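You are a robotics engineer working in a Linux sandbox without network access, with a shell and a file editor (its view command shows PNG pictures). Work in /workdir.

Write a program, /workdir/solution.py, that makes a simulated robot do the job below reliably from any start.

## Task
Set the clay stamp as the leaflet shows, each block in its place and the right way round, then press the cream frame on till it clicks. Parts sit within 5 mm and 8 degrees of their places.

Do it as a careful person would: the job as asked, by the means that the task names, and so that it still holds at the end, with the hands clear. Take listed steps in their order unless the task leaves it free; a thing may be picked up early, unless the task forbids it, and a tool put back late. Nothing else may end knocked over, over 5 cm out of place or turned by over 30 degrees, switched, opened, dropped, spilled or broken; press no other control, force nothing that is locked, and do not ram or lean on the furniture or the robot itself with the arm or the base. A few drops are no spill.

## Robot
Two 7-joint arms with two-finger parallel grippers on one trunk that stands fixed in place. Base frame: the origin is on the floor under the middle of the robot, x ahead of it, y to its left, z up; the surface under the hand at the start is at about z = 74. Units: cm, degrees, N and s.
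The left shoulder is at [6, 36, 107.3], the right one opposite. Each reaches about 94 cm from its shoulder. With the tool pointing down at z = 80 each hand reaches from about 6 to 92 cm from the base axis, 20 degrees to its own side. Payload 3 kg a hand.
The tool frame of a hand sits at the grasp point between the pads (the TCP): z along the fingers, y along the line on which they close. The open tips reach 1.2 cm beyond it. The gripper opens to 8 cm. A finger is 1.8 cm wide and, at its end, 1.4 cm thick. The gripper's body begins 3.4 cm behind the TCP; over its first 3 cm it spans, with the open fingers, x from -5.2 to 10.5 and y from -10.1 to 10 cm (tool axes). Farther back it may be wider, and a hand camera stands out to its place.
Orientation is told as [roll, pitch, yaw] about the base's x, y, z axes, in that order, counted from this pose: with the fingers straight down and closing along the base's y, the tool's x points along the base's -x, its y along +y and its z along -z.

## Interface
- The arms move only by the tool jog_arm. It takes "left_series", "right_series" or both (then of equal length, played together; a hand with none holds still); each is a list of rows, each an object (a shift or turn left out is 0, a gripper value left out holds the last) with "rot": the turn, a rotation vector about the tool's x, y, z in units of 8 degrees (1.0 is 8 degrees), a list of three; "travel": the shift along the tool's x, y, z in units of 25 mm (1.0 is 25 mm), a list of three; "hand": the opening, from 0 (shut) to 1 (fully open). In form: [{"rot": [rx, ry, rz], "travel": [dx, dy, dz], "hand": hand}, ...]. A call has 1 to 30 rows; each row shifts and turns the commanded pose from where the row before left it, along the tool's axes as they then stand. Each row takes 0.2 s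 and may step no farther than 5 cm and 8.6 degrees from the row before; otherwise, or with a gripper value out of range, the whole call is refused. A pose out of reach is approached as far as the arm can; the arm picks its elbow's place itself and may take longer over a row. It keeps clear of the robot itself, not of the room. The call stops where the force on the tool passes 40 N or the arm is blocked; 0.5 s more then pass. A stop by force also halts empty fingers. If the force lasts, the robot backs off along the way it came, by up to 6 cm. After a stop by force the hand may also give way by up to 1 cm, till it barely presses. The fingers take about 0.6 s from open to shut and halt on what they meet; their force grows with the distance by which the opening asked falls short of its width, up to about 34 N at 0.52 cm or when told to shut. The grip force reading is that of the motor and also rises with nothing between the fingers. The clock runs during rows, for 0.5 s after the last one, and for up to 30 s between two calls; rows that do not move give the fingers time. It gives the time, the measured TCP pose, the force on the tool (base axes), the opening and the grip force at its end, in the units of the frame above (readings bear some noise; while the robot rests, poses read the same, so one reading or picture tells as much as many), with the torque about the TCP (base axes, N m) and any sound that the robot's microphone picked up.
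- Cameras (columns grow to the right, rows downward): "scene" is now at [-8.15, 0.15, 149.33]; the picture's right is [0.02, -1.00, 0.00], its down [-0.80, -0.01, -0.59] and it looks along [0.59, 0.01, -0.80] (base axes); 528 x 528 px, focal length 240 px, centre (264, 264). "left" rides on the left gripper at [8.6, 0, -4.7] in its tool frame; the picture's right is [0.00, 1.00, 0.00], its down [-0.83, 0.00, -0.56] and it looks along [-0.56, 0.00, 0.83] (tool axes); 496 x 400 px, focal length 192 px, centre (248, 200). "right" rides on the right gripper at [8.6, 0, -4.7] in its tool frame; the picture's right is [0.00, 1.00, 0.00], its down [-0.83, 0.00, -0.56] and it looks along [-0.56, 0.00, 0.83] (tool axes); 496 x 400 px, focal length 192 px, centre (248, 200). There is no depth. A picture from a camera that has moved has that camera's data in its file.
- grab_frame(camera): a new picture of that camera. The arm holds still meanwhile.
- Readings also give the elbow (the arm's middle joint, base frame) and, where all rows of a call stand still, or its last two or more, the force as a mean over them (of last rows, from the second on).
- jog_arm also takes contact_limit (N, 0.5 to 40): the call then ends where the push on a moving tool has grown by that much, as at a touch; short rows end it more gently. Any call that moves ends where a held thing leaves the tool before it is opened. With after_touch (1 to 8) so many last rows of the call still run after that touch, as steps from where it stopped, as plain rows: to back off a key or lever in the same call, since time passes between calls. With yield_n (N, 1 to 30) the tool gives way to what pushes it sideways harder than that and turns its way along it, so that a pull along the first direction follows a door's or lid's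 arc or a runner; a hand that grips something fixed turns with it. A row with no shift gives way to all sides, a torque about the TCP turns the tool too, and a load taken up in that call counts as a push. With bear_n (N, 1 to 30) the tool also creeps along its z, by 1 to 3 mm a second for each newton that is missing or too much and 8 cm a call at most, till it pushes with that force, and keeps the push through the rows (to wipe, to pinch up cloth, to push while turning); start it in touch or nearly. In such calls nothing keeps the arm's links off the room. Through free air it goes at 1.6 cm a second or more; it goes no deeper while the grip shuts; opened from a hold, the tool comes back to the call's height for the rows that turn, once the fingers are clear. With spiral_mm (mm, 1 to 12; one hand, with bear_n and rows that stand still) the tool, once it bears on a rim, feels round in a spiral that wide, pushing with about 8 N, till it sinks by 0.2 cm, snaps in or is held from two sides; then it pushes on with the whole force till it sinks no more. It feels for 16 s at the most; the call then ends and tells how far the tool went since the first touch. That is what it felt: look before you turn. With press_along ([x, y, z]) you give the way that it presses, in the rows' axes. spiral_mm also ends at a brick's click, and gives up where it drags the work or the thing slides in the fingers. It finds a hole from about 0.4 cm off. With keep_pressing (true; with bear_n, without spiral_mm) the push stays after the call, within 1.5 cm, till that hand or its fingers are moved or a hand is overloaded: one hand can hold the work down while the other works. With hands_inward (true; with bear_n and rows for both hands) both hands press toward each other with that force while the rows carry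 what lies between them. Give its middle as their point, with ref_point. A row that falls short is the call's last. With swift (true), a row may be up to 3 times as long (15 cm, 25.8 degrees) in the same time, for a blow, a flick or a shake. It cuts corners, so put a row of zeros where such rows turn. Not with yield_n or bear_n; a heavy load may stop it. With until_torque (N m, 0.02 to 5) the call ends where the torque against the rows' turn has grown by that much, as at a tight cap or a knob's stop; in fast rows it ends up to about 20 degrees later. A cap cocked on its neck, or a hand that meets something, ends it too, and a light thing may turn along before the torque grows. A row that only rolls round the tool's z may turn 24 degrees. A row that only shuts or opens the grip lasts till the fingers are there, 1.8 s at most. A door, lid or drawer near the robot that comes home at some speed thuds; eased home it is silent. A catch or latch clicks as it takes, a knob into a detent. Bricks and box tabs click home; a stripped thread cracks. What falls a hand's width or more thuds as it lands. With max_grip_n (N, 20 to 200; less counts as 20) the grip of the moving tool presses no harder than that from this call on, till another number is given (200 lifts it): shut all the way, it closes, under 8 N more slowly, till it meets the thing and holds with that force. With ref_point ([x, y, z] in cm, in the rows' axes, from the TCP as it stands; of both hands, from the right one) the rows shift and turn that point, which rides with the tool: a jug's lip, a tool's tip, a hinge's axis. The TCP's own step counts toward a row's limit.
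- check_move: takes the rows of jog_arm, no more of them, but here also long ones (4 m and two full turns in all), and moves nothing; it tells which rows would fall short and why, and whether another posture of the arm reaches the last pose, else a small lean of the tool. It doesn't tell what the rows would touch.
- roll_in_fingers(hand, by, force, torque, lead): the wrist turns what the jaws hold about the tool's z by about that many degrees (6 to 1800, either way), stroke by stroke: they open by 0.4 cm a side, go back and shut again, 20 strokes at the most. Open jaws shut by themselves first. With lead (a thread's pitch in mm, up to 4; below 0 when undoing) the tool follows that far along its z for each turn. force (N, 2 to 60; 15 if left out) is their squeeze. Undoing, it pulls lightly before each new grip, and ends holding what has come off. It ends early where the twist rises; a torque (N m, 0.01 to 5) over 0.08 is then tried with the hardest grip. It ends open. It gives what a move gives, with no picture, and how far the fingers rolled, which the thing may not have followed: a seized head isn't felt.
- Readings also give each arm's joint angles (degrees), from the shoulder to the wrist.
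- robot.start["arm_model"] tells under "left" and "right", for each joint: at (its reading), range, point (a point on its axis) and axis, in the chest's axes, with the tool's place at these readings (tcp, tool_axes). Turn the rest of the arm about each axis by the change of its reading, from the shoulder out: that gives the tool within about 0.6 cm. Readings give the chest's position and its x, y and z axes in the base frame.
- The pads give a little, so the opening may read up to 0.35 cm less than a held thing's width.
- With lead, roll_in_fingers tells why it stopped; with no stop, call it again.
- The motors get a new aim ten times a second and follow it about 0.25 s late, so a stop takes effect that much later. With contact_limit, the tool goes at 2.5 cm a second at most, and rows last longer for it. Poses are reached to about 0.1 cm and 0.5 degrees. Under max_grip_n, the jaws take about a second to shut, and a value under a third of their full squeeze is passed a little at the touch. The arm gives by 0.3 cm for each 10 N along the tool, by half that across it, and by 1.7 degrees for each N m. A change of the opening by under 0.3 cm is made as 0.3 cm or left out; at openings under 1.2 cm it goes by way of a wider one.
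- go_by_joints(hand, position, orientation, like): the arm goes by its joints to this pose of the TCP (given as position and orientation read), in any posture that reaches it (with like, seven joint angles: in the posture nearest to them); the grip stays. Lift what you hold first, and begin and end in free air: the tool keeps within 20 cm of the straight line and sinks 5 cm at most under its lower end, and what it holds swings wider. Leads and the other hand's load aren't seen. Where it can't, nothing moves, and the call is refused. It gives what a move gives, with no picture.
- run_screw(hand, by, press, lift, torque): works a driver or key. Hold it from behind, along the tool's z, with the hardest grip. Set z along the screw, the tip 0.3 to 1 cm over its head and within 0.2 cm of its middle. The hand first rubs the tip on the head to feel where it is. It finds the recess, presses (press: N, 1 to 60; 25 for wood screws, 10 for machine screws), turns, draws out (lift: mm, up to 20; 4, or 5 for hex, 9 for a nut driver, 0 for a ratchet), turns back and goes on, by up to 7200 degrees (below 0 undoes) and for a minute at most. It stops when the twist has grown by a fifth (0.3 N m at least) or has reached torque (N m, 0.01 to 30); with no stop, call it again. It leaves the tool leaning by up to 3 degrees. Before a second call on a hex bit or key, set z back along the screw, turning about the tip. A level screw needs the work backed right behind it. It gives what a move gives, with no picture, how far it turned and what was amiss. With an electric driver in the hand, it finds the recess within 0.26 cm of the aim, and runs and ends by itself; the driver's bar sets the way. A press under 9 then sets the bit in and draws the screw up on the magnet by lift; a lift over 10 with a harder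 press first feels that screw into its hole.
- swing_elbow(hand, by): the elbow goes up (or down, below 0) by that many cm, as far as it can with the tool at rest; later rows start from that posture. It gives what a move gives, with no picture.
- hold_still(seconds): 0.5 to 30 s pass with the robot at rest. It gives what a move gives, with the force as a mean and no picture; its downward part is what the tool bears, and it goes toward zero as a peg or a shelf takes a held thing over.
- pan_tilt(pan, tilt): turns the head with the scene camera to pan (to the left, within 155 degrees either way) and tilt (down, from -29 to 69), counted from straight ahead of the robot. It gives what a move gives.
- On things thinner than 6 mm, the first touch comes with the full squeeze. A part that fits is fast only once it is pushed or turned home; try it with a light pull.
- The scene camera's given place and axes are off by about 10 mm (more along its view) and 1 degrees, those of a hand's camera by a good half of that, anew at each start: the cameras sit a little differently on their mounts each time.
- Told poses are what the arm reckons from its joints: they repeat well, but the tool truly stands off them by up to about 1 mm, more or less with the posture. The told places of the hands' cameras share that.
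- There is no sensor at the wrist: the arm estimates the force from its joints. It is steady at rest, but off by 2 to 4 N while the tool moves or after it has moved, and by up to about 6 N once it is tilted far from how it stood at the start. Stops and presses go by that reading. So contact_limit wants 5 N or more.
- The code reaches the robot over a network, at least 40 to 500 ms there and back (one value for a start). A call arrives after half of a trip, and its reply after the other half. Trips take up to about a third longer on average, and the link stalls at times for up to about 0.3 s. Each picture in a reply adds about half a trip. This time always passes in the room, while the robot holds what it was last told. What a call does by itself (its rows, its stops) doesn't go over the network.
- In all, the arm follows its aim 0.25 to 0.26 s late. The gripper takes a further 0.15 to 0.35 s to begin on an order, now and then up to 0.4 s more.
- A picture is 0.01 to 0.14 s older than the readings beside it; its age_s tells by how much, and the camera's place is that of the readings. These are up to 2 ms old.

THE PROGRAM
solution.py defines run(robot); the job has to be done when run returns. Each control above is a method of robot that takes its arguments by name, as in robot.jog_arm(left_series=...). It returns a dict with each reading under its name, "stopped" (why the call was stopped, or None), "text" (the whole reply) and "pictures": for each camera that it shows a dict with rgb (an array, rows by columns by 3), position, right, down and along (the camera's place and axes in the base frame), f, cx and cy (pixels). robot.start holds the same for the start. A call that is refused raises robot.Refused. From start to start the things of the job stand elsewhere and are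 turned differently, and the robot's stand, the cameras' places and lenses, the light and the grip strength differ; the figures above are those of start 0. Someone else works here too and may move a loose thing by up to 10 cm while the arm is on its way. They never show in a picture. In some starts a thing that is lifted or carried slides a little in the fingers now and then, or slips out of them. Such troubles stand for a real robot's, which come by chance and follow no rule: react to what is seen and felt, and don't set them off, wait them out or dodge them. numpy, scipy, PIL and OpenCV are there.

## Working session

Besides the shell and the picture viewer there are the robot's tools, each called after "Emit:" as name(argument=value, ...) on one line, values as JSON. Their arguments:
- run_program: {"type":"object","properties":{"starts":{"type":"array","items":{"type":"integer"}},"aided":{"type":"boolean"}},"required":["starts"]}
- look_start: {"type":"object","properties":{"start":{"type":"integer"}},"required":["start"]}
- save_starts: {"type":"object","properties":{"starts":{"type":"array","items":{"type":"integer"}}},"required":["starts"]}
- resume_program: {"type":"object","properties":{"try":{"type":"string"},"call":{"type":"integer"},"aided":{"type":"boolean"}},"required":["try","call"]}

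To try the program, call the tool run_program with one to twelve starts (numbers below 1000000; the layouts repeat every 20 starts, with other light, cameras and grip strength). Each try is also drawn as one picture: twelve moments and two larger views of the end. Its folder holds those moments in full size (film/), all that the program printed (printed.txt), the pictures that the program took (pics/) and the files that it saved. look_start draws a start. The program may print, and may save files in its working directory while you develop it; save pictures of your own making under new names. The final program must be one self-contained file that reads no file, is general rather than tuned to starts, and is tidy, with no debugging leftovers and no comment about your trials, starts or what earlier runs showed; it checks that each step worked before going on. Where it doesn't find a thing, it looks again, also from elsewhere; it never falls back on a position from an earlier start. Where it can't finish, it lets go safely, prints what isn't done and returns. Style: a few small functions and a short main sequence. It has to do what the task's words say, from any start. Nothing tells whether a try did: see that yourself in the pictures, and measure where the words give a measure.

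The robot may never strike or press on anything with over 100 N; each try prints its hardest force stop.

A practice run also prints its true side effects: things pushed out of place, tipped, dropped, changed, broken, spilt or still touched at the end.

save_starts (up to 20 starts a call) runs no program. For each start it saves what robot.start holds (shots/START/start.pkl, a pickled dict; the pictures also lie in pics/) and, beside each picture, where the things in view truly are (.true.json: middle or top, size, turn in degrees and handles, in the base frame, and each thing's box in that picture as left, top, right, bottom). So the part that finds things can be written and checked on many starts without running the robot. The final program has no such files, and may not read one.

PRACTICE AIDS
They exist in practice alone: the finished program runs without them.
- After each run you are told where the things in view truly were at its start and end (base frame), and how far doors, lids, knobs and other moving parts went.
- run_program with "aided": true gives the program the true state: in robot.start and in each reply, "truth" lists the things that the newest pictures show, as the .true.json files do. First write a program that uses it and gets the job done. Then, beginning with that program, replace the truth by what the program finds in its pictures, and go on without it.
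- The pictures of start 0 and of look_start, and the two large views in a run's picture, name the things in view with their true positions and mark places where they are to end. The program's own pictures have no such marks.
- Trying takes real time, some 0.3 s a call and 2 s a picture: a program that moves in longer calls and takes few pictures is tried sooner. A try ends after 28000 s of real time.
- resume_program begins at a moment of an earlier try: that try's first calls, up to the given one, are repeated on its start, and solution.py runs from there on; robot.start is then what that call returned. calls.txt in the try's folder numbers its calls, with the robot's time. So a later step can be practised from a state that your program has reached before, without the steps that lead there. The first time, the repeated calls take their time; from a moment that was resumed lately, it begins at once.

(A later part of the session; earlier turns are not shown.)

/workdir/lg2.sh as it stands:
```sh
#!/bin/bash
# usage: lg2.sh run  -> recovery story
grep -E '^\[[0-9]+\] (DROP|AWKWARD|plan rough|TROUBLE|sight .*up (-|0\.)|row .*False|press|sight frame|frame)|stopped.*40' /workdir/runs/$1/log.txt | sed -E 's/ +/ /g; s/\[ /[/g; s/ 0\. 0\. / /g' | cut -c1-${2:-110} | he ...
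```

```bash
cd /workdir && ./lg2.sh 028_start150 150 120 | head -90
```

```text
[18] frame [80.26 -5.7 75.24 -0.44 0.23 83.88]
[22] row star 0.48 0.48 0.15 False
[22] row star 0.48 0.47 -0.20 False
[86] sight A 0.69@[76.5 20.4 74. ] up 1.0 -62 0.32@[76.1 21.1 74.9] up 0.0 -61
[109] sight star 0.57@[78.1 10.1 74. ] up 1.0 123 0.22@[77.7 10.9 74.9] up 0.0 -57
[145] TROUBLE the O did not go in
[168] frame [80.36 -5.69 75.15 -0.65 -0.31 84.42]
[170] row star 0.45 0.44 0.70 False
[170] row A 0.82 0.40 0.70 False
[170] row E 0.62 0.50 0.70 False
[170] row R 0.68 0.21 0.70 False
[170] row C 0.74 0.58 0.70 False
[170] row star 0.77 0.76 0.70 False
[174] row star 0.49 0.48 0.15 False
[178] plan rough star left [0. 0. 5.95 180. ] [2.69 0.79] [66. 32. 74. 101.21]
[185] TROUBLE the fingers missed the star
[210] frame [80.29 -5.71 75.21 -0.66 -0.06 84.21]
[212] row star 0.49 0.48 0.05 False
[216] plan rough star left [0. 0. 5.95 0. ] [3.29 1.18] [70. 28. 74. -78.9]
[223] TROUBLE the fingers missed the star
[242] frame [80.36 -5.7 75.17 -0.8 -0.09 84.23]
[245] row star 0.49 0.48 0.05 False
[249] plan rough star left [-0.57 0.57 3.6 135. ] [1.13 1.37] [58. 40. 74. -78.82]
[256] TROUBLE the fingers missed the star
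[277] frame [80.31 -5.73 75.19 -0.58 0.06 84.02]
[279] row star 0.50 0.49 -0.05 False
[286] plan rough star left [0. 0. 3.88 -0. -25. 90. ] [-6.28 -0.05] [66. 40. 74. -34.05]
[292] TROUBLE the fingers missed the star
[310] frame [80.28 -5.71 75.21 -0.7 -0.01 84.09]
[312] row star 0.49 0.48 0.10 False
[316] plan rough star left [0. 0. 5.95 0. ] [3.64 -1.35] [58. 40. 74. 55.94]
[323] TROUBLE the fingers missed the star
[341] frame [80.31 -5.7 75.2 -0.95 0.06 84.09]
[343] row star 0.49 0.48 0.05 False
[350] plan rough star right [-0. -0.8 3.6 90. ] [4.1 -1.9] [62. -40. 74. -33.99]
[356] TROUBLE the fingers missed the star
[375] frame [80.29 -5.72 75.21 -0.63 0.02 84.04]
[377] row star 0.49 0.48 0.15 False
[381] plan rough star left [0. 0. 3.88 -0. -25. 90. ] [-6.4 0.03] [66. 36. 74. -34.01]
[387] TROUBLE the fingers missed the star
[405] frame [80.28 -5.72 75.26 -1.03 0.09 84.09]
[407] row star 0.49 0.48 0.10 False
[414] plan rough star left [-0. -0.8 3.6 -90. ] [3.57 -1.64] [66. 40. 74. 146.11]
[421] TROUBLE the fingers missed the star
[439] frame [80.27 -5.71 75.22 -0.57 0.07 84.06]
[441] row star 0.49 0.48 0.05 False
[445] plan rough star right [-0. -0.8 3.6 90. ] [3.9 -1.6] [62. -40. 74. 11.05]
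[451] TROUBLE the fingers missed the star
[472] frame [80.36 -5.7 75.14 -0.72 -0.25 84.37]
[474] row star 0.49 0.48 0.05 False
[481] plan rough star left [0. 0. 5.95 180. ] [3.78 -1.14] [66. 40. 74. 101.02]
[488] TROUBLE the fingers missed the star
[506] frame [80.25 -5.69 75.23 -0.63 0.06 84.01]
[508] row star 0.48 0.48 0.10 False
[512] plan rough star right [0. 0.8 3.6 -90. ] [3.95 -1.6 ] [62. -40. 74. -169.15]
[518] TROUBLE the fingers missed the star
[537] frame [80.36 -5.68 75.18 -0.83 -0.01 84.12]
[539] row star 0.49 0.48 0.10 False
[546] plan rough star right [0. 0. 5.95 180. ] [3.79 -0.99] [66. -40. 74. -169.06]
[552] TROUBLE the fingers missed the star
[575] frame [80.37 -5.7 75.14 -1.05 -0.44 84.45]
[577] row star 0.49 0.48 0.15 False
[581] plan rough star left [-0. -0.8 3.6 -90. ] [3.63 -1.6 ] [66. 36. 74. 145.9]
[588] TROUBLE the fingers missed the star
[607] frame [80.29 -5.72 75.21 -0.39 0.06 83.91]
[609] row star 0.49 0.48 0.10 False
[616] plan rough star right [0. 0. 3.6 0. ] [-6.84 0.08] [70. -40. 74. 10.93]
[627] sight star 0.78@[69.2 -40. 74.9] up 0.0 10 0.39@[70.1 -39.9 74. ] up 1.0 10
[627] AWKWARD no hand can take the star
[631] plan rough star right [0. 0. 1.55 0. ] [-33.4 4.26] [50. -20. 74. 10.49]
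[642] sight star 0.69@[48.2 -20.4 74.9] up 0.0 10 0.33@[49.1 -20.2 74. ] up 1.0 10
[644] sight star 0.63@[48.3 -20.3 74.9] up 0.0 10 0.21@[49.7 -20.3 74. ] up 1.0 101
[722] sight frame [80.37 -5.85 75.14 0.38 0.21 84.53] 0.82
[724] sight frame [80.44 -5.69 75.09 1.49 0.16 84.7 ] 0.77
[726] sight frame [80.38 -5.83 75.14 0.12 0.07 84.62] 0.80
[736] press True 77.67
```

```bash
cd /workdir && cat job.py
```

```text
from act import *  # dev


# ---------------------------------------------------------------- handling the parts

HOVER = 6.2
ATTEMPTS = 15


def sight(scene, arm, thing):
    """Looks at a thing from above and takes its exact pose, even if it has been moved."""
    view = arm.look()
    if thing is scene.frame:
        thing.place, share = home_in(FRAME, thing.place, view, FRAME_SLACK, 1)
        note("sight frame", parts(thing.place), share)  # dev
        if share < 0.45:
            raise Trouble("the frame is not where it was")
        return
    scene.mask(view)
    spots = [thing.middle(), *(spot for spot, _ in patches(view, thing.name) if 1 < norm(spot - thing.middle()) < 13)]
    sightings = [find_block(view, thing.name, spot, UPRIGHT) for spot in spots]
    if max(likeness for _, likeness in sightings) < 0.7:
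        sightings += [find_block(view, thing.name, spot, TIPPED) for spot in spots]
    place, likeness = max(sightings, key=lambda t: t[1] - apart(t[0], thing.place)[0] / 60)
    note("sight", thing.name, *[f"{l:.2f}@{p[:3, 3].round(1)} up {p[2, 2]:.1f} {heading(p):.0f}" for p, l in sorted(sightings, key=lambda t: -t[1])[:2]])  # dev
    if likeness < 0.32:
        raise Awkward(f"the {thing.name} block does not stand where it was")
    thing.place = place


def grasp(arm, thing, grip, place):
    """Comes down on a thing, shuts the fingers and lifts it."""
    T, up = place @ grip.tool, place[:3, 2] if place[2, 2] > 0.5 else np.eye(3)[2]
    arm.move(pose((HOVER - 2) * up) @ T, opening=grip.opening)
    arm.move(T, step=0.5, contact_limit=9)
    if apart(arm.aim, T)[0] < 0.4 and abs(arm.fingers(0) + 0.1 - grip.width) < grip.play:
        arm.load, arm.grip, arm.width = thing, grip.tool, arm.read("opening")
    else:
        arm.fingers(grip.opening)
    arm.move(raised(T, HOVER), step=2)
    if arm.load is None:
        raise Awkward(f"the fingers missed the {thing.name}")


def take(scene, thing, grips, goal):
    """Picks a thing up. Gives the arm and the pose that the thing can be brought to."""
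    seen_by = None
    for looks in range(6):
        arm, grip, place, to = plan(scene, thing, grips, goal)
        hover = raised(place @ grip.tool, HOVER)
        note("plan", thing.name, arm.name, parts(grip.tool @ DOWN), "direct" if to is goal else parts(to))  # dev
        there = arm is seen_by and np.all(np.less(apart(arm.aim, hover), (2, 25)))
        if not there:
            scene.travel(arm, hover, grip.opening)
        if there or (arm is seen_by and looks > 2):
            grasp(arm, thing, grip, place)
            return arm, to
        sight(scene, arm, thing)
        seen_by = arm
    raise Awkward(f"no steady view of the {thing.name}")


def take_roughly(scene, block):
    """Picks a block up however it lies, going by its colour from right above. Gives the arm and a roomy spot."""
    for _ in range(2):
        over = [shift(*block.middle()[:2], TABLE + 12, yaw=yaw) @ shift(x=8) @ DOWN for yaw in range(0, 360, 45)]
        view = scene.reach(over, 8).look()
        near = [(spot, strength) for level in (0.5, 0.3) for spot, strength in scene.blots(view, block.name, level)
                if norm(spot - block.middle()) < 4]
        note("blots", block.name, *[f"{s:.2f}@{p[:2].round(1)}" for p, s in near])  # dev
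        if not near and not scene.crowds(block.middle()):
            raise Trouble(f"the {block.name} block is not where it was")
        spot, _ = max(near, key=lambda t: t[1], default=(block.middle(), 0))
        block.place = shift(*spot[:2], TABLE, yaw=heading(scene.bed if scene.crowds(spot) else block.place))
    spots = scene.dice.choice(list(free_spots(scene, block)), 30)
    goal = max(spots, key=lambda T: clearance([T[:3, 3]], scene.solids(block)))
    arm, grip, place, to = plan(scene, block, list(rough_grips()), goal)
    note("plan rough", block.name, arm.name, parts(grip.tool @ DOWN), parts(inv(scene.bed) @ place)[:2], parts(to))  # dev
    scene.travel(arm, raised(place @ grip.tool, HOVER), grip.opening)
    grasp(arm, block, grip, place)
    arm.grip = raised(grip.tool, 0.1 - apply(grip.tool, grip.fingers)[:, 2].min())
    return arm, to


def check_hold(arm):
    """Looks at what the hand holds and notes how it sits in the fingers."""
    if abs(arm.read("opening") - arm.width) > 0.3:
        raise Trouble(f"the {arm.load.name} left the fingers")
    view = arm.look()
    place = view.tool @ inv(arm.grip)
    if arm.load.name == "frame":
        place, match = fit(FRAME, place, [view], (1, .1, .3, .5, 2, .3), (10, 6, 4, 3, 2))
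        place = place if match > 0.4 else None
    else:
        place, match = held_block(view, place), 1
    if place is None:
        raise Trouble(f"the {arm.load.name} has shifted in the fingers")
    note("hold", arm.load.name, parts(arm.grip @ inv(view.tool) @ place), match)  # dev
    arm.grip = inv(place) @ view.tool
    return view


def release(arm):
    arm.load = None
    arm.fingers(arm.width + 1)
    arm.move(raised(arm.aim, HOVER), step=2)


def set_down(scene, arm, spot):
    scene.travel(arm, raised(spot @ arm.grip, HOVER))
    arm.move(raised(spot @ arm.grip, 0.05), step=0.3, contact_limit=7)
    place = arm.aim @ inv(arm.grip)
    arm.load.place = shift(*place[:2, 3], TABLE, yaw=heading(place))
    release(arm)


def fetch(scene, thing, grips, goal):
    """Gets a thing into a hand that can bring it to the goal, by way of a better spot if need be."""
    for _ in range(6):
        try:
            arm, to = take(scene, thing, grips, goal)
        except Awkward:
            note("AWKWARD", __import__("sys").exc_info()[1])  # dev
            if thing is scene.frame:
                raise
            arm, to = take_roughly(scene, thing)
        if to is goal:
            return arm
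        set_down(scene, arm, to)
    raise Trouble(f"found no grip to place the {thing.name} with")


def line_up(scene, arm, seat):
    """Takes the bed's pose and the load's from one picture: from over the row for the frame, else from beside it."""
    T = seat @ arm.grip
    if arm.load is scene.frame:
        scene.travel(arm, raised(scene.bed @ T, 4.6))
        scene.refit_row(check_hold(arm))
    else:
        toward_camera, side = np.sign(T[0, 0]), np.sign(apply(inv(scene.bed), arm.shoulder)[1])
        scene.travel(arm, scene.bed @ shift(toward_camera * max(3 - toward_camera * T[0, 3], 0), 7 * side, 4.8) @ T)
        view = check_hold(arm)
        view.cover(view.tool @ inv(arm.grip), BLOCK_BOX)
        scene.refit_bed(view)


def lower_in(scene, arm, seat, short):
    """Lowers the load till it is at most this much short of a pose on the bed, feeling about if it meets an edge."""
    for along in (0, 0.15, -0.15):
        line_up(scene, arm, seat)
        for aside in (0, 0.12, -0.12, 0.24, -0.24, 0.36, -0.36):
            goal = scene.bed @ shift(along, aside) @ seat @ arm.grip
            arm.move(raised(goal, short + 0.9 if aside else 4.8), step=3)
            arm.move(goal, step=0.3, contact_limit=8)
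            note("lowered", aside, parts(inv(scene.bed @ seat) @ arm.tool() @ inv(arm.grip)))  # dev
            height = arm.aim[2, 3] - goal[2, 3]
            if height < short:
                return
            if height > short + 0.6:
                break
        arm.look()  # dev
        arm.move(raised(arm.aim, 4.8 - height), step=2)
    raise Trouble(f"the {arm.load.name} did not go in")


def set_block(scene, k):
    """Lowers a block into the channel a little short of its place, then slides it up to its neighbour."""
    outward = 1 if k > 4 else -1
    ahead = 0 if k - outward in scene.filled else outward
    block = next((block for block in scene.blocks if block.name == WORD[k]), None)
    if block is None:
        raise Trouble(f"the {WORD[k]} block was not found")
    entry = SLOTS[k] @ shift(x=-0.55 * ahead, z=0.15)
    arm = fetch(scene, block, list(block_grips(ahead)), scene.bed @ entry)
    lower_in(scene, arm, entry, 0.3)
    for push in (5, 7, 9):
        short = -ahead * parts(inv(scene.bed @ SLOTS[k]) @ arm.aim @ inv(arm.grip))[0]
        if short > 0.25:
            arm.move(pose((short + 0.4) * ahead * scene.bed[:3, 0]) @ arm.aim, step=0.11, contact_limit=push)
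            note("slid", k, parts(inv(scene.bed @ SLOTS[k]) @ arm.tool() @ inv(arm.grip)))  # dev
    release(arm)
    scene.blocks.remove(block)
    scene.filled.add(k)


def set_row(scene):
    """Clears away blocks that lie on or against the bed, sets those that are missing and checks the row."""
    for block in scene.blocks:
        if scene.crowds(block.middle()):
            set_down(scene, *take_roughly(scene, block))
    for k in ORDER:
        if k not in scene.filled:
            set_block(scene, k)
    scene.read_row()
    if len(scene.filled) < 10:
        raise Trouble("the row is not right")


def press(arm):
    arm.move(raised(arm.aim, -3.2), step=0.11, contact_limit=32)
    note("press", arm.clicked, arm.tool()[2, 3])  # dev


def set_frame(scene):
    """Lowers the frame over the blocks on to the pins and presses it down."""
    arm = fetch(scene, scene.frame, list(frame_grips()), scene.bed @ SEAT)
    lower_in(scene, arm, SEAT, 1.1)
    press(arm)
    release(arm)


def press_home(scene):
    """Presses on the frame's rails with the fingertips, at one place after another, until it has clicked."""
    for along in (0, 5, -5, 0):
        if not any(arm.clicked for arm in scene.arms):
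            over = [shift(along, z=10, pitch=pitch, yaw=yaw) @ DOWN for yaw in (0, 180) for pitch in (0, 12, -12)]
            arm = scene.reach([scene.bed @ T for T in over], 3.1)
            hover = inv(scene.bed) @ arm.aim
            scene.refit_row(arm.look())
            arm.move(scene.bed @ hover, scene.bed @ raised(hover, -4.3), step=1.5)
            press(arm)
            arm.move(scene.bed @ hover, step=2)
    if not any(arm.clicked for arm in scene.arms):
        raise Trouble("the frame has not clicked")


def let_go(scene):
    """Raises the hands and puts down what they hold."""
    for arm in scene.arms:
        if arm.aim[2, 3] < TABLE + 8:
            arm.move(raised(arm.aim, TABLE + 8.5 - arm.aim[2, 3]), step=2)
        if arm.load and arm.read("opening") > 0.5:
            solids = scene.solids(arm.load)
            set_down(scene, arm, min(free_spots(scene, arm.load), key=lambda T: arm.strain(T @ arm.grip) > 1
                                     or clearance(apply(T @ arm.grip, HAND), solids) < 0.5))
        arm.load = None


def set_stamp(scene):
    scene.survey()
    if not scene.frame_on_bed():
        set_row(scene)
        set_frame(scene)
    elif not scene.frame_seated():
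        take(scene, scene.frame, list(frame_grips()), scene.bed @ SEAT)
        raise Trouble("the frame lay askew on the bed")
    press_home(scene)


def run(robot):
    scene = Scene(robot)
    for _ in range(ATTEMPTS):
        try:
            let_go(scene)
            set_stamp(scene)
            break
        except Exception as trouble:
            print("Looking afresh:", trouble)
            note("TROUBLE", trouble if isinstance(trouble, Trouble) else __import__("traceback").format_exc())  # dev
            [arm.look() for arm in scene.arms if apart(arm.aim, arm.home)[0] > 3 and arm.mounts is not None]  # dev
    else:
        missing = [f"the {WORD[k]} block in place {k + 1}" for k in ORDER if k not in scene.filled]
        print("Not done:", ", ".join([*missing, "the frame pressed on till it clicks"]))
    with contextlib.suppress(Trouble, robot.Refused):
        let_go(scene)
        for arm in scene.arms:
            scene.park(arm)
```

```bash
cd /workdir && cat act.py
```

```text
from see import *  # dev
def note(*a, **k): pass  # dev


# ---------------------------------------------------------------- the arms

DOWN = np.diag([-1.0, 1, -1, 1])
HAND = np.vstack([grid((-2.2, 2.2), np.linspace(-10.1, 10.1, 15), [-3.4]), grid((-5.2, 9), (-1.7, 0, 1.7), [-4.6]),
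                  box(.1, 1.6, -7, -6, x=10.5), box(3, 10.3, -10, -6)])
FINGER = np.vstack([grid((-.93, 0, .93), (0, .7, 1.4), (1.2, 0)), grid((-1, 0, 1), (1.6, 2.6), [-2])])


class Trouble(Exception):
    """A step did not work out."""


class Awkward(Trouble):
    """A thing can't be taken properly as it lies."""


def raised(T, by):
    return shift(z=by) @ T


def heading(T):
    return np.degrees(np.arctan2(-T[0, 1], T[1, 1]))


def outline(corners):
    """Points all over the middle plane of a box."""
    xs, ys = (np.linspace(a, b, int(b - a) + 2) for a, b in zip(corners[0, :2], corners[-1, :2]))
    return grid(xs, ys, [corners[-1, 2] / 2])


def wrap(angle):
    return (angle + 180) % 360 - 180


def apart(A, B):
    """The distance and the angle between two poses."""
    return norm(A[:3, 3] - B[:3, 3]), np.degrees(Rotation.from_matrix(A[:3, :3].T @ B[:3, :3]).magnitude())


def clearance(points, solids):
    """How far the points stay outside all these solids."""
    gaps = (np.maximum(corners.min(0) - local, local - corners.max(0)).max(1).min()
            for place, boxes in solids for local in [apply(inv(place), points)] for corners in boxes)
    return min(gaps, default=np.inf)


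class Arm:
    def __init__(self, robot, name, side):
        self.robot, self.name, self.side, self.reading = robot, name, side, robot.start
        self.shoulder = np.array([6, 36 * side, 107.3])
        self.home, self.other_home = (shift(40, 42 * s, 100) @ DOWN for s in (side, -side))
        self.aim, self.mounts, self.clicked = self.tool(), None, False
        self.load = self.grip = self.width = None

    def read(self, key):
        return self.reading[f"{self.name}_{key}"]

    def tool(self):
        return pose(self.read("position"), self.read("orientation")) @ DOWN

    def twist(self, T):
        """How far the last joint stands from the middle of its range."""
        x, y, _ = T[:3, 3] - self.shoulder
        return wrap(heading(T) - np.degrees(np.arctan2(y, x)) + 45 * self.side)

    def strain(self, T, utmost=False):
        """A cost for holding the tool at this pose; infinite if it is out of easy reach, or of the utmost one."""
        wrist = apply(T, (0, 0, -20.7)) - self.shoulder
        along = wrist @ T[:3, 2]
        stretch, twist = np.hypot(along, np.sqrt(wrist @ wrist - along ** 2) - 8.8), abs(self.twist(T))
        if stretch > (71.7 if utmost else 70.3) or twist > 157 or norm((T - self.other_home)[:2, 3]) < 22:
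            return np.inf
        return max(stretch - 64, 0) / 4 + max(stretch - 70.3, 0) * 8 + max(twist - 120, 0) / 40

    def way(self, goals, step=4.5):
        """Poses from the present aim through the goals, turning the way round that the wrist allows."""
        poses = [self.aim]
        for goal in goals:
            start = poses[-1]
            turn = self.twist(goal) - self.twist(start)
            turn += wrap(heading(goal) - heading(start) - turn)
            rest = Rotation.from_matrix((shift(yaw=turn) @ start)[:3, :3].T @ goal[:3, :3]).as_rotvec()
            count = int(max(apart(start, goal)[0] / step, (abs(turn) + np.degrees(norm(rest))) / 8)) + 1
            for t in np.arange(1, count + 1) / count:
                T = shift(yaw=turn * t) @ start
                T[:3, :3] = T[:3, :3] @ Rotation.from_rotvec(rest * t).as_matrix()
                T[:3, 3] = start[:3, 3] + t * (goal[:3, 3] - start[:3, 3])
                poses.append(T)
        return poses

    def jog(self, rows, **how):
        self.reading = self.robot.jog_arm(**{f"{self.name}_series": rows}, **how)
        self.clicked |= any(sound in str(self.reading.get("heard")) for sound in ("snap", "click"))
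        return not self.reading["stopped"]

    def move(self, *goals, step=4.5, opening=None, **how):
        """Moves through the goals. Tells whether it got there; only a guarded move may end short."""
        poses = self.way(goals, step)
        rows = [{"travel": (d[:3, 3] / 2.5).tolist(),
                 "rot": (Rotation.from_matrix(d[:3, :3]).as_rotvec(degrees=True) / 8).tolist()}
                for d in (inv(a) @ b for a, b in zip(poses, poses[1:]))]
        if opening:
            rows[0]["hand"] = opening / 8
        arrived = all(self.jog(rows[i:i + 30], **how) for i in range(0, len(rows), 30))
        distance, angle = apart(self.tool(), poses[-1])
        note("move", self.name, parts(poses[-1] @ DOWN), "err", parts(inv(poses[-1]) @ self.tool()), "F", self.read("force"), self.read("opening"), self.read("joint angles"), self.reading["stopped"], self.reading.get("heard"))  # dev
        arrived = arrived and distance < 1 and angle < 4
        self.aim = poses[-1] if arrived else self.tool()
        if not arrived and not how:
            raise (Trouble if self.load else Awkward)(self.reading["stopped"] or "the hand fell short of its aim")
        return arrived

    def straighten(self):
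        """Goes home by the joints, to the posture with the elbow up and the wrist untwisted."""
        x, y, z, *turn = parts(self.home @ DOWN).tolist()
        self.move(raised(self.aim, max(z - 5 - self.aim[2, 3], 0)), contact_limit=20)
        self.reading = self.robot.go_by_joints(hand=self.name, position=[x, y, z], orientation=turn,
                                               like=[-10 * self.side, -31, 0, 160, 0, 51, -10 * self.side])
        self.aim = self.tool()
        note("straighten", self.read("joint angles"), parts(inv(self.home) @ self.tool()))  # dev

    def fingers(self, opening):
        self.jog([{"hand": opening / 8}])
        note("fingers", self.read("opening"), self.read("grip_force"), self.read("force"), self.reading["stopped"], self.reading.get("heard"))  # dev
        return self.read("opening")

    def picture(self):
        return self.robot.grab_frame(camera=self.name)["pictures"][self.name]

    def look(self):
        view = View(self.picture(), self.mounts, self.read("opening"))
        note("look", self.name, "tool-aim", parts(inv(self.aim) @ view.tool), "tool-reading", parts(inv(self.tool()) @ view.tool), view=view)  # dev
        self.aim = view.tool
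        return view


# ---------------------------------------------------------------- what is known of the table

WORD = ["star", "O", "V", "I", "T", "A", "E", "R", "C", "star"]
ORDER = [9, 8, 7, 6, 5, 0, 1, 2, 3, 4]
SLOTS = [shift(x=np.sign(k - 4.5) * (8.18 - 1.78 * min(k, 9 - k)) if k != 4 else -.89, z=1.2) for k in range(10)]
SEAT = shift(z=2.1)
BLOCK_BOX, BED_BOX, FRAME_BOX = box(.89, 1.5, 0, 3.15), box(11.6, 3, 0, 2), box(11.6, 2.5, 0, 1.2)
UPRIGHT = [np.eye(4)]
TIPPED = [shift(z=.89, pitch=90) @ shift(z=-1.5), shift(z=1.37, roll=98.5) @ shift(z=-1.5)]
ON_EDGE = [shift(z=.3, roll=roll, pitch=pitch) for roll, pitch in ((0, 15), (0, -15), (15, 0), (-15, 0))]
LOOKOUTS = [(42, 12, 101, 12), (50, 22, 103, 25), (66, 20, 102, 10), (58, 12, 98, -10)]


class Thing:
    """A loose part: its name, its pose and the box round it."""

    def __init__(self, name, place):
        self.name, self.place, self.box = name, place, FRAME_BOX if name == "frame" else BLOCK_BOX

    def middle(self):
        return apply(self.place, self.box.mean(0))


class Scene:
    def __init__(self, robot):
        self.arms = [Arm(robot, "left", 1), Arm(robot, "right", -1)]
        self.leaflet = self.bed = self.frame = self.rest = None
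        self.blocks, self.filled = [], set()
        self.dice = np.random.default_rng(0)

    def backdrop(self):
        return [(self.leaflet @ shift(roll=-25.1), [box(21, 4, 0, 29.3, y=4)])] if self.leaflet is not None else []

    def stamp(self):
        return [(self.bed, [BED_BOX]), *((self.bed @ SLOTS[k], [BLOCK_BOX]) for k in self.filled)]

    def solids(self, but):
        return self.backdrop() + self.stamp() + [(t.place, [t.box]) for t in (self.frame, *self.blocks) if t is not but]

    def travel(self, arm, goal, opening=None):
        """Takes a hand to a pose in free air, round the leaflet and with the other hand out of the way."""
        for other in self.arms:
            if other is not arm and goal is not arm.home and apart(other.aim, other.home)[0] > 2:
                self.park(other)
        if abs(arm.read("joint angles")[2]) > 35 and arm.load is None and goal is not arm.home:
            self.park(arm)
        bulk = HAND if arm.load is None else np.vstack([HAND, apply(inv(arm.grip), arm.load.box)])
        goals = [goal]
        if min(clearance(apply(T, bulk), self.backdrop()) for T in arm.way(goals, 2)) < 0.2:
            goals = [shift(x=min(58 - T[0, 3], 0)) @ T for T in (arm.aim, goal)] + goals
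        arm.move(*goals, step=3 if arm.load else 4.5, opening=opening)

    def park(self, arm):
        with contextlib.suppress(Awkward):
            self.travel(arm, arm.home, 8)
        if abs(arm.read("joint angles")[2]) > 20 or apart(arm.aim, arm.home)[0] > 1:
            arm.straighten()

    def reach(self, poses, opening):
        """Takes a hand to whichever of these poses is easiest. Gives its arm."""
        cost, arm, T = min(((arm.strain(T) + lean(T) / 8 + apart(arm.aim, T)[0] / 100, arm, T)
                            for arm in self.arms for T in poses if clearance(apply(T, HAND), self.backdrop()) > 0.5),
                           key=lambda t: t[0], default=[np.inf] * 3)
        if cost == np.inf:
            raise Trouble("no hand can reach there")
        self.travel(arm, T, opening)
        return arm

    def look_at_bed(self, back, reach):
        """Takes the bed's pose anew from a view across it, with the hand this far back from its middle."""
        view = self.reach([self.bed @ shift(z=10, yaw=turn) @ shift(x=0.15 * tilt - back, pitch=tilt) @ DOWN
                           for turn in (90, -90) for tilt in (0, -20)], 8).look()
        self.refit_bed(view, reach)
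        return view

    def frame_on_bed(self):
        rim = apply(self.frame.place, outline(FRAME_BOX))
        return len(self.filled) == 10 and clearance(rim, [(self.bed, [box(11.6, 3, 0, 9)])]) < 0.5

    def frame_seated(self):
        return (abs(apply(inv(self.bed @ SEAT) @ self.frame.place, FRAME_BOX)) < (12.8, 3.5, 2)).all()

    def crowds(self, spot):
        """Whether a block with its middle here lies on or against the bed or the frame."""
        return clearance([spot], [(self.bed, [BED_BOX]), (self.frame.place, [FRAME_BOX])]) < 2

    def mask(self, view):
        """Blanks out what could be mistaken for a block on the table."""
        view.cover(self.leaflet, SHEET)
        for place, (corners,) in self.stamp():
            view.cover(place, corners)

    def blots(self, view, name, level=0.5):
        """The solid patches of a block's colour in a close view, whatever it lies on, and their strengths."""
        view.cover(self.leaflet, SHEET)
        for k in self.filled & {0, 9}:
            view.cover(self.bed @ SLOTS[k], BLOCK_BOX)
        return patches(view, name, level, 0.8)

    def clutter(self, view):
        """The spot where a sharp edge crosses the free part of the channel's floor, if any: something lies there."""
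        free = [x for x in np.arange(-8.5, 8.5, .2) if all(abs(x - SLOTS[k][0, 3]) > 1.5 for k in self.filled)]
        floor = apply(self.bed, grid(free or [0], [0], [1.2]))
        edges = floor[1:][norm(np.diff(sample(view.tone, view.pixels(floor)), axis=0), axis=1) > 0.3]
        return [edges.mean(0)] if len(edges) else []

    def look_round(self, arm):
        """Views of the table from a few places, a little different each time; the first also calibrate the camera."""
        pictures, tools = [], []
        for x, y, z, pitch in LOOKOUTS + self.dice.uniform(-2, 2, (len(LOOKOUTS), 4)):
            self.travel(arm, shift(x, y * arm.side, z, pitch=pitch) @ DOWN, 8)
            pictures.append(arm.picture())
            tools.append(arm.tool())
        if arm.mounts is None:
            mounts, share = calibrate(pictures, tools)
            note("mount", *[parts(inv(CAMERA) @ m) for m in mounts], share, **{arm.name + "_mount": mounts})  # dev
            if share < 0.5:
                raise Trouble(f"the {arm.name} camera does not show its fingers clearly")
            arm.mounts = mounts
        return [View(picture, arm.mounts, 8) for picture in pictures]

    def survey(self):
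        """Looks over the whole table and finds everything afresh."""
        views = [view for arm in self.arms for view in self.look_round(arm)]
        self.leaflet = find_leaflet(views)
        note("leaflet", parts(self.leaflet), 1.0)  # dev
        for view in views:
            view.cover(self.leaflet, SHEET)
        bed, frame = find_long_parts(views)
        self.frame = Thing("frame", frame)
        note("frame", parts(self.frame.place))  # dev
        self.rest = frame if self.rest is None else self.rest
        if not self.frame_on_bed():
            self.find_blocks(views, self.find_row(bed))

    def find_row(self, bed):
        """Reads the row where it was, if it is well begun and still there, else in the bed near this pose."""
        with contextlib.suppress(Trouble):
            if len(self.filled) > 3:
                return self.read_row()
        self.bed = bed
        self.bed = stripe_side(self.look_at_bed(4, 3), self.bed)
        note("bed", parts(self.bed))  # dev
        return self.read_row()

    def find_blocks(self, views, close_view):
        """Finds the blocks that are still to be set, in views of the table and a close one of the bed."""
        self.blocks, wanted = [], [WORD[k] for k in ORDER if k not in self.filled]
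        for view in views:
            self.mask(view)
        for name in dict.fromkeys(wanted):
            votes = [(shift(*spot[:2], TABLE), strength - (0.55 if name == "star" else 0.3))
                     for spot, strength in self.blots(close_view, name) if clearance([spot], self.stamp()) < 2]
            votes += [(shift(*spot[:2], TABLE), 0.15) for spot in self.clutter(close_view)]
            for rests, reach, chance in ((UPRIGHT, 91.5, 0.3), (UPRIGHT + TIPPED, 100, 0.5)):
                sightings = [find_block(view, name, spot, rests)
                             for view in views for spot, _ in patches(view, name) if norm(spot[:2]) < reach]
                votes += [(place, likeness - chance) for place, likeness in sightings]
                if len(elect(votes, 0.5)) >= wanted.count(name):
                    break
            self.blocks += [Thing(name, place) for place in elect(votes, 0.1)[:wanted.count(name)]]
        note("blocks", *[x for b in self.blocks for x in (b.name, parts(b.place)[[0, 1, 2, 5]])])  # dev

    def read_row(self):
        """Checks which places in the bed hold their block, the right way round and with no gap. Gives the view."""
        view, known, filled = self.look_at_bed(-5, 0.6), self.filled | {-1, 10}, set()
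        for k, name in enumerate(WORD):
            match, x, _ = read_sign(view, self.bed @ SLOTS[k], name, 0.35)
            flipped, *_ = read_sign(view, self.bed @ SLOTS[k] @ shift(yaw=180), name, 0.35)
            if (k in known or {k - 1, k + 1} <= known) and match > max(0.5, flipped - 0.05) and abs(x) < 0.48:
                filled.add(k)
            if match > .45 or k in known: note("row", name, match, flipped, x, k in filled)  # dev
        if len(self.filled - filled) > 3:
            raise Trouble("the row is not where it was")
        self.filled = filled
        return view

    def refit_bed(self, view, reach=0.6):
        """Takes the bed's pose anew: first across it, then along it within this reach."""
        bed = self.bed
        for starts in (grid([0], np.arange(-.8, .9, .2)), grid(np.arange(-reach, reach + .1, .2), [0])):
            bed, share = max((fit(BED, bed @ shift(*start), [view], FLAT_SLACK, solids=self.stamp()[1:])
                              for start in starts), key=lambda t: t[1])
        note("refit bed", parts(inv(self.bed) @ bed), share)  # dev
        if share < 0.38:
            raise Trouble("the bed is not where it was")
        self.bed = bed

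    def refit_row(self, view):
        """Takes the bed's pose anew from the signs of the full row, seen lengthwise through the frame's window."""
        signs = [(slot[0, 3], *read_sign(view, self.bed @ slot, name, 0.6))
                 for name, slot in zip(WORD, SLOTS) if name != "E"]
        note("signs", np.array(signs)[:, 1:].T.round(2).tolist())  # dev
        along, _, dx, dy = np.reshape([sign for sign in signs if sign[1] > 0.6], (-1, 4)).T
        if len(along) < 4:
            raise Trouble("the row is not where it was")
        slope, across = siegelslopes(dy, along)
        nearest = np.argsort(abs(along - apply(inv(self.bed), view.camera[:3, 3])[0]))[:4]
        note("refit by signs", dx[nearest].mean(), across, np.degrees(slope))  # dev
        self.bed = self.bed @ shift(dx[nearest].mean(), across, yaw=np.degrees(slope))


def elect(votes, least):
    """Merges weighted sightings that lie close together. Gives the poses with at least this support, the best first."""
    found = []
    for place, _ in sorted(votes, key=lambda t: -t[1]):
        if all(apart(place, other)[0] > 3.5 for _, other in found):
            found.append((sum(max(weight, 0) for other, weight in votes if apart(place, other)[0] < 2), place))
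    note("locate", *[f"{s:.2f}@{parts(p)[:3].round()}" for s, p in found if s > 0])  # dev
    return [place for support, place in sorted(found, key=lambda t: -t[0]) if support > least]


# ---------------------------------------------------------------- choosing a grip

class Grip:
    """A way to hold a thing: the tool's pose on it, the width held, and whether it will do for the final move."""

    def __init__(self, at, yaw, pitch, width, final, cost=0, play=0.3):
        self.tool, self.final, self.cost = pose(at, (0, pitch, yaw)) @ DOWN, final, cost
        self.width, self.play, self.opening = width, play, width + 2 * play + (1.4 if width > 4 else 0.6)
        self.fingers = np.vstack([(FINGER + (0, gap / 2, 0)) * (1, side, 1)
                                  for gap in (self.opening, width) for side in (-1, 1)])


def tips(pitch):
    """How far under the TCP the fingers reach when the tool leans."""
    return 1.2 * np.cos(np.radians(pitch)) + 0.93 * abs(np.sin(np.radians(pitch)))


def block_grips(ahead):
    """Grips on a block that is to be slid this way along its x, with the fingers behind its leading face;
    then steep ones, to right a fallen block and to fetch one from far off."""
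    for yaw, pitch in itertools.product((0, 90, 180, 270), (0, 15, -15, 30, -30, 42, -42)):
        across_y = yaw % 180 == 0
        yield Grip((-ahead * across_y * (0.2 + 0.012 * abs(pitch)), 0, 1.1 + tips(pitch)), yaw, pitch,
                   2.4 if across_y else 1.78, across_y and abs(pitch) < 20)
    for yaw, pitch in itertools.product((0, 90, 180, 270), (48, -48)):
        yield Grip(apply(shift(z=1.9, pitch=pitch, yaw=yaw), (0, 0, 1)), yaw, pitch, 1.78 if yaw % 180 else 2.4, False)
    for yaw, back in itertools.product(range(0, 360, 15), (0.5, 0.9, 1.3)):
        yield Grip(apply(shift(yaw=yaw), (back, 0, 2.9)), yaw, 48, 2.5, False,
                   6 * back + abs(wrap(4 * yaw)) / 20, play=1)


def rough_grips():
    """Wide grips on a block that may lie any way up; the lower and the nearer to its middle, the better."""
    offsets, heights = (0, .4, -.4, .8, -.8), (.35, 1.55, 2.4, 2.8, 4.75)
    for yaw, pitch, off, height in grid(range(0, 360, 45), (0, 25, -25), offsets, heights):
        yield Grip(apply(shift(yaw=yaw), (off, 0, height + tips(pitch))), yaw, pitch, 3, True,
                   2 * (height + abs(off)) + yaw % 90 / 20 + (yaw % 180 == 90) * 1.5, play=1.5)


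def frame_grips():
    """Grips across the whole frame, to set it with, and on one rail or end bar, to move it with."""
    for yaw, along, pitch, height in itertools.product((0, 180), (1.5, 4, -2), (0, 12, -12, 25, -25), (0.15, 0.45)):
        for y, width in ((0, 5), (1.89, 1.22), (-1.89, 1.22)):
            yield Grip((along if yaw else -along, y, height + tips(pitch)), yaw, pitch, width, y == 0 and pitch > -20,
                       abs(along - 1.5) / 2 + 8 * height)
    for yaw, end, pitch in itertools.product((90, 270), (10.38, -10.38), (0, 12, -12)):
        yield Grip((end, 0, 0.15 + tips(pitch)), yaw, pitch, 2.45, False, 6)


def grip_cost(arm, grip, place, solids):
    """The cost of holding a thing so at this pose; infinite if the hand can't be there."""
    T = place @ grip.tool
    cost = arm.strain(T, not grip.final) + lean(T) / 8 + grip.cost
    if cost < np.inf:
        hand, fingers = apply(T, HAND), apply(T, grip.fingers)
        room = min(clearance(hand, solids) - 0.4, hand[:, 2].min() - TABLE - 0.4, clearance(fingers, solids) + 0.05)
        cost = cost + 0.2 / (room + 0.1) if room > 0 and fingers[:, 2].min() > TABLE else np.inf
    return cost + apart(arm.aim, T)[0] / 200 + abs(arm.twist(T) - arm.twist(arm.aim)) / 600


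def free_spots(scene, thing):
    """Poses on the bare table, within easy reach, at which a thing can be set down; the nearest first."""
    solids, rim = scene.solids(thing) + [(scene.rest, [box(10, 4, -1, 1)])], outline(thing.box)
    yaws = heading(thing.place) + np.arange(0, 360, 45)
    spots = [shift(x, y, TABLE, yaw=yaw) for x, y, yaw in grid(range(46, 72, 4), range(-40, 41, 4), yaws)]
    spots.sort(key=lambda T: np.dot(apart(T, thing.place), (1, 0.1)))
    return (T for T in spots if clearance(apply(T, rim), solids) > 3.5)


def plan(scene, thing, grips, goal):
    """The arm, the grip and the thing's pose for the next move, and where to: the goal or else a better spot."""
    solids, holds = scene.solids(thing), list(itertools.product(scene.arms, grips))
    halves = [shift(yaw=yaw) for yaw in ((0, 180) if thing.name in ("frame", "star", "O", "I") else (0,))]
    picks = [(grip_cost(arm, grip, thing.place @ half, solids), arm, grip, half)
             for arm, grip in holds for half in halves]
    picks = sorted((pick for pick in picks if pick[0] < np.inf), key=lambda t: t[0])
    puts = {(arm, grip): grip_cost(arm, grip, goal, scene.backdrop()) for arm, grip in holds if grip.final}
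    direct = [(cost + puts.get((arm, grip), np.inf), arm, grip, half) for cost, arm, grip, half in picks]
    cost, arm, grip, half = min(direct, key=lambda t: t[0], default=[np.inf] * 4)
    if cost < np.inf:
        return arm, grip, thing.place @ half, goal
    easiest = sorted((hold for hold in puts if puts[hold] < np.inf), key=puts.get)[:4]
    handy = (spot for spot in free_spots(scene, thing)
             if any(arm.strain(spot @ half @ grip.tool) < 0.6 for arm, grip in easiest for half in halves))
    spots = list(itertools.islice(handy, 150))
    tilts = UPRIGHT + (ON_EDGE if thing is not scene.frame else [])
    for tilt, (_, arm, grip, half), spot in itertools.product(tilts, picks, spots):
        if grip_cost(arm, grip, spot @ tilt @ half, solids) < np.inf:
            return arm, grip, thing.place @ half, spot @ tilt @ half
    raise Awkward(f"no hand can take the {thing.name}")
```

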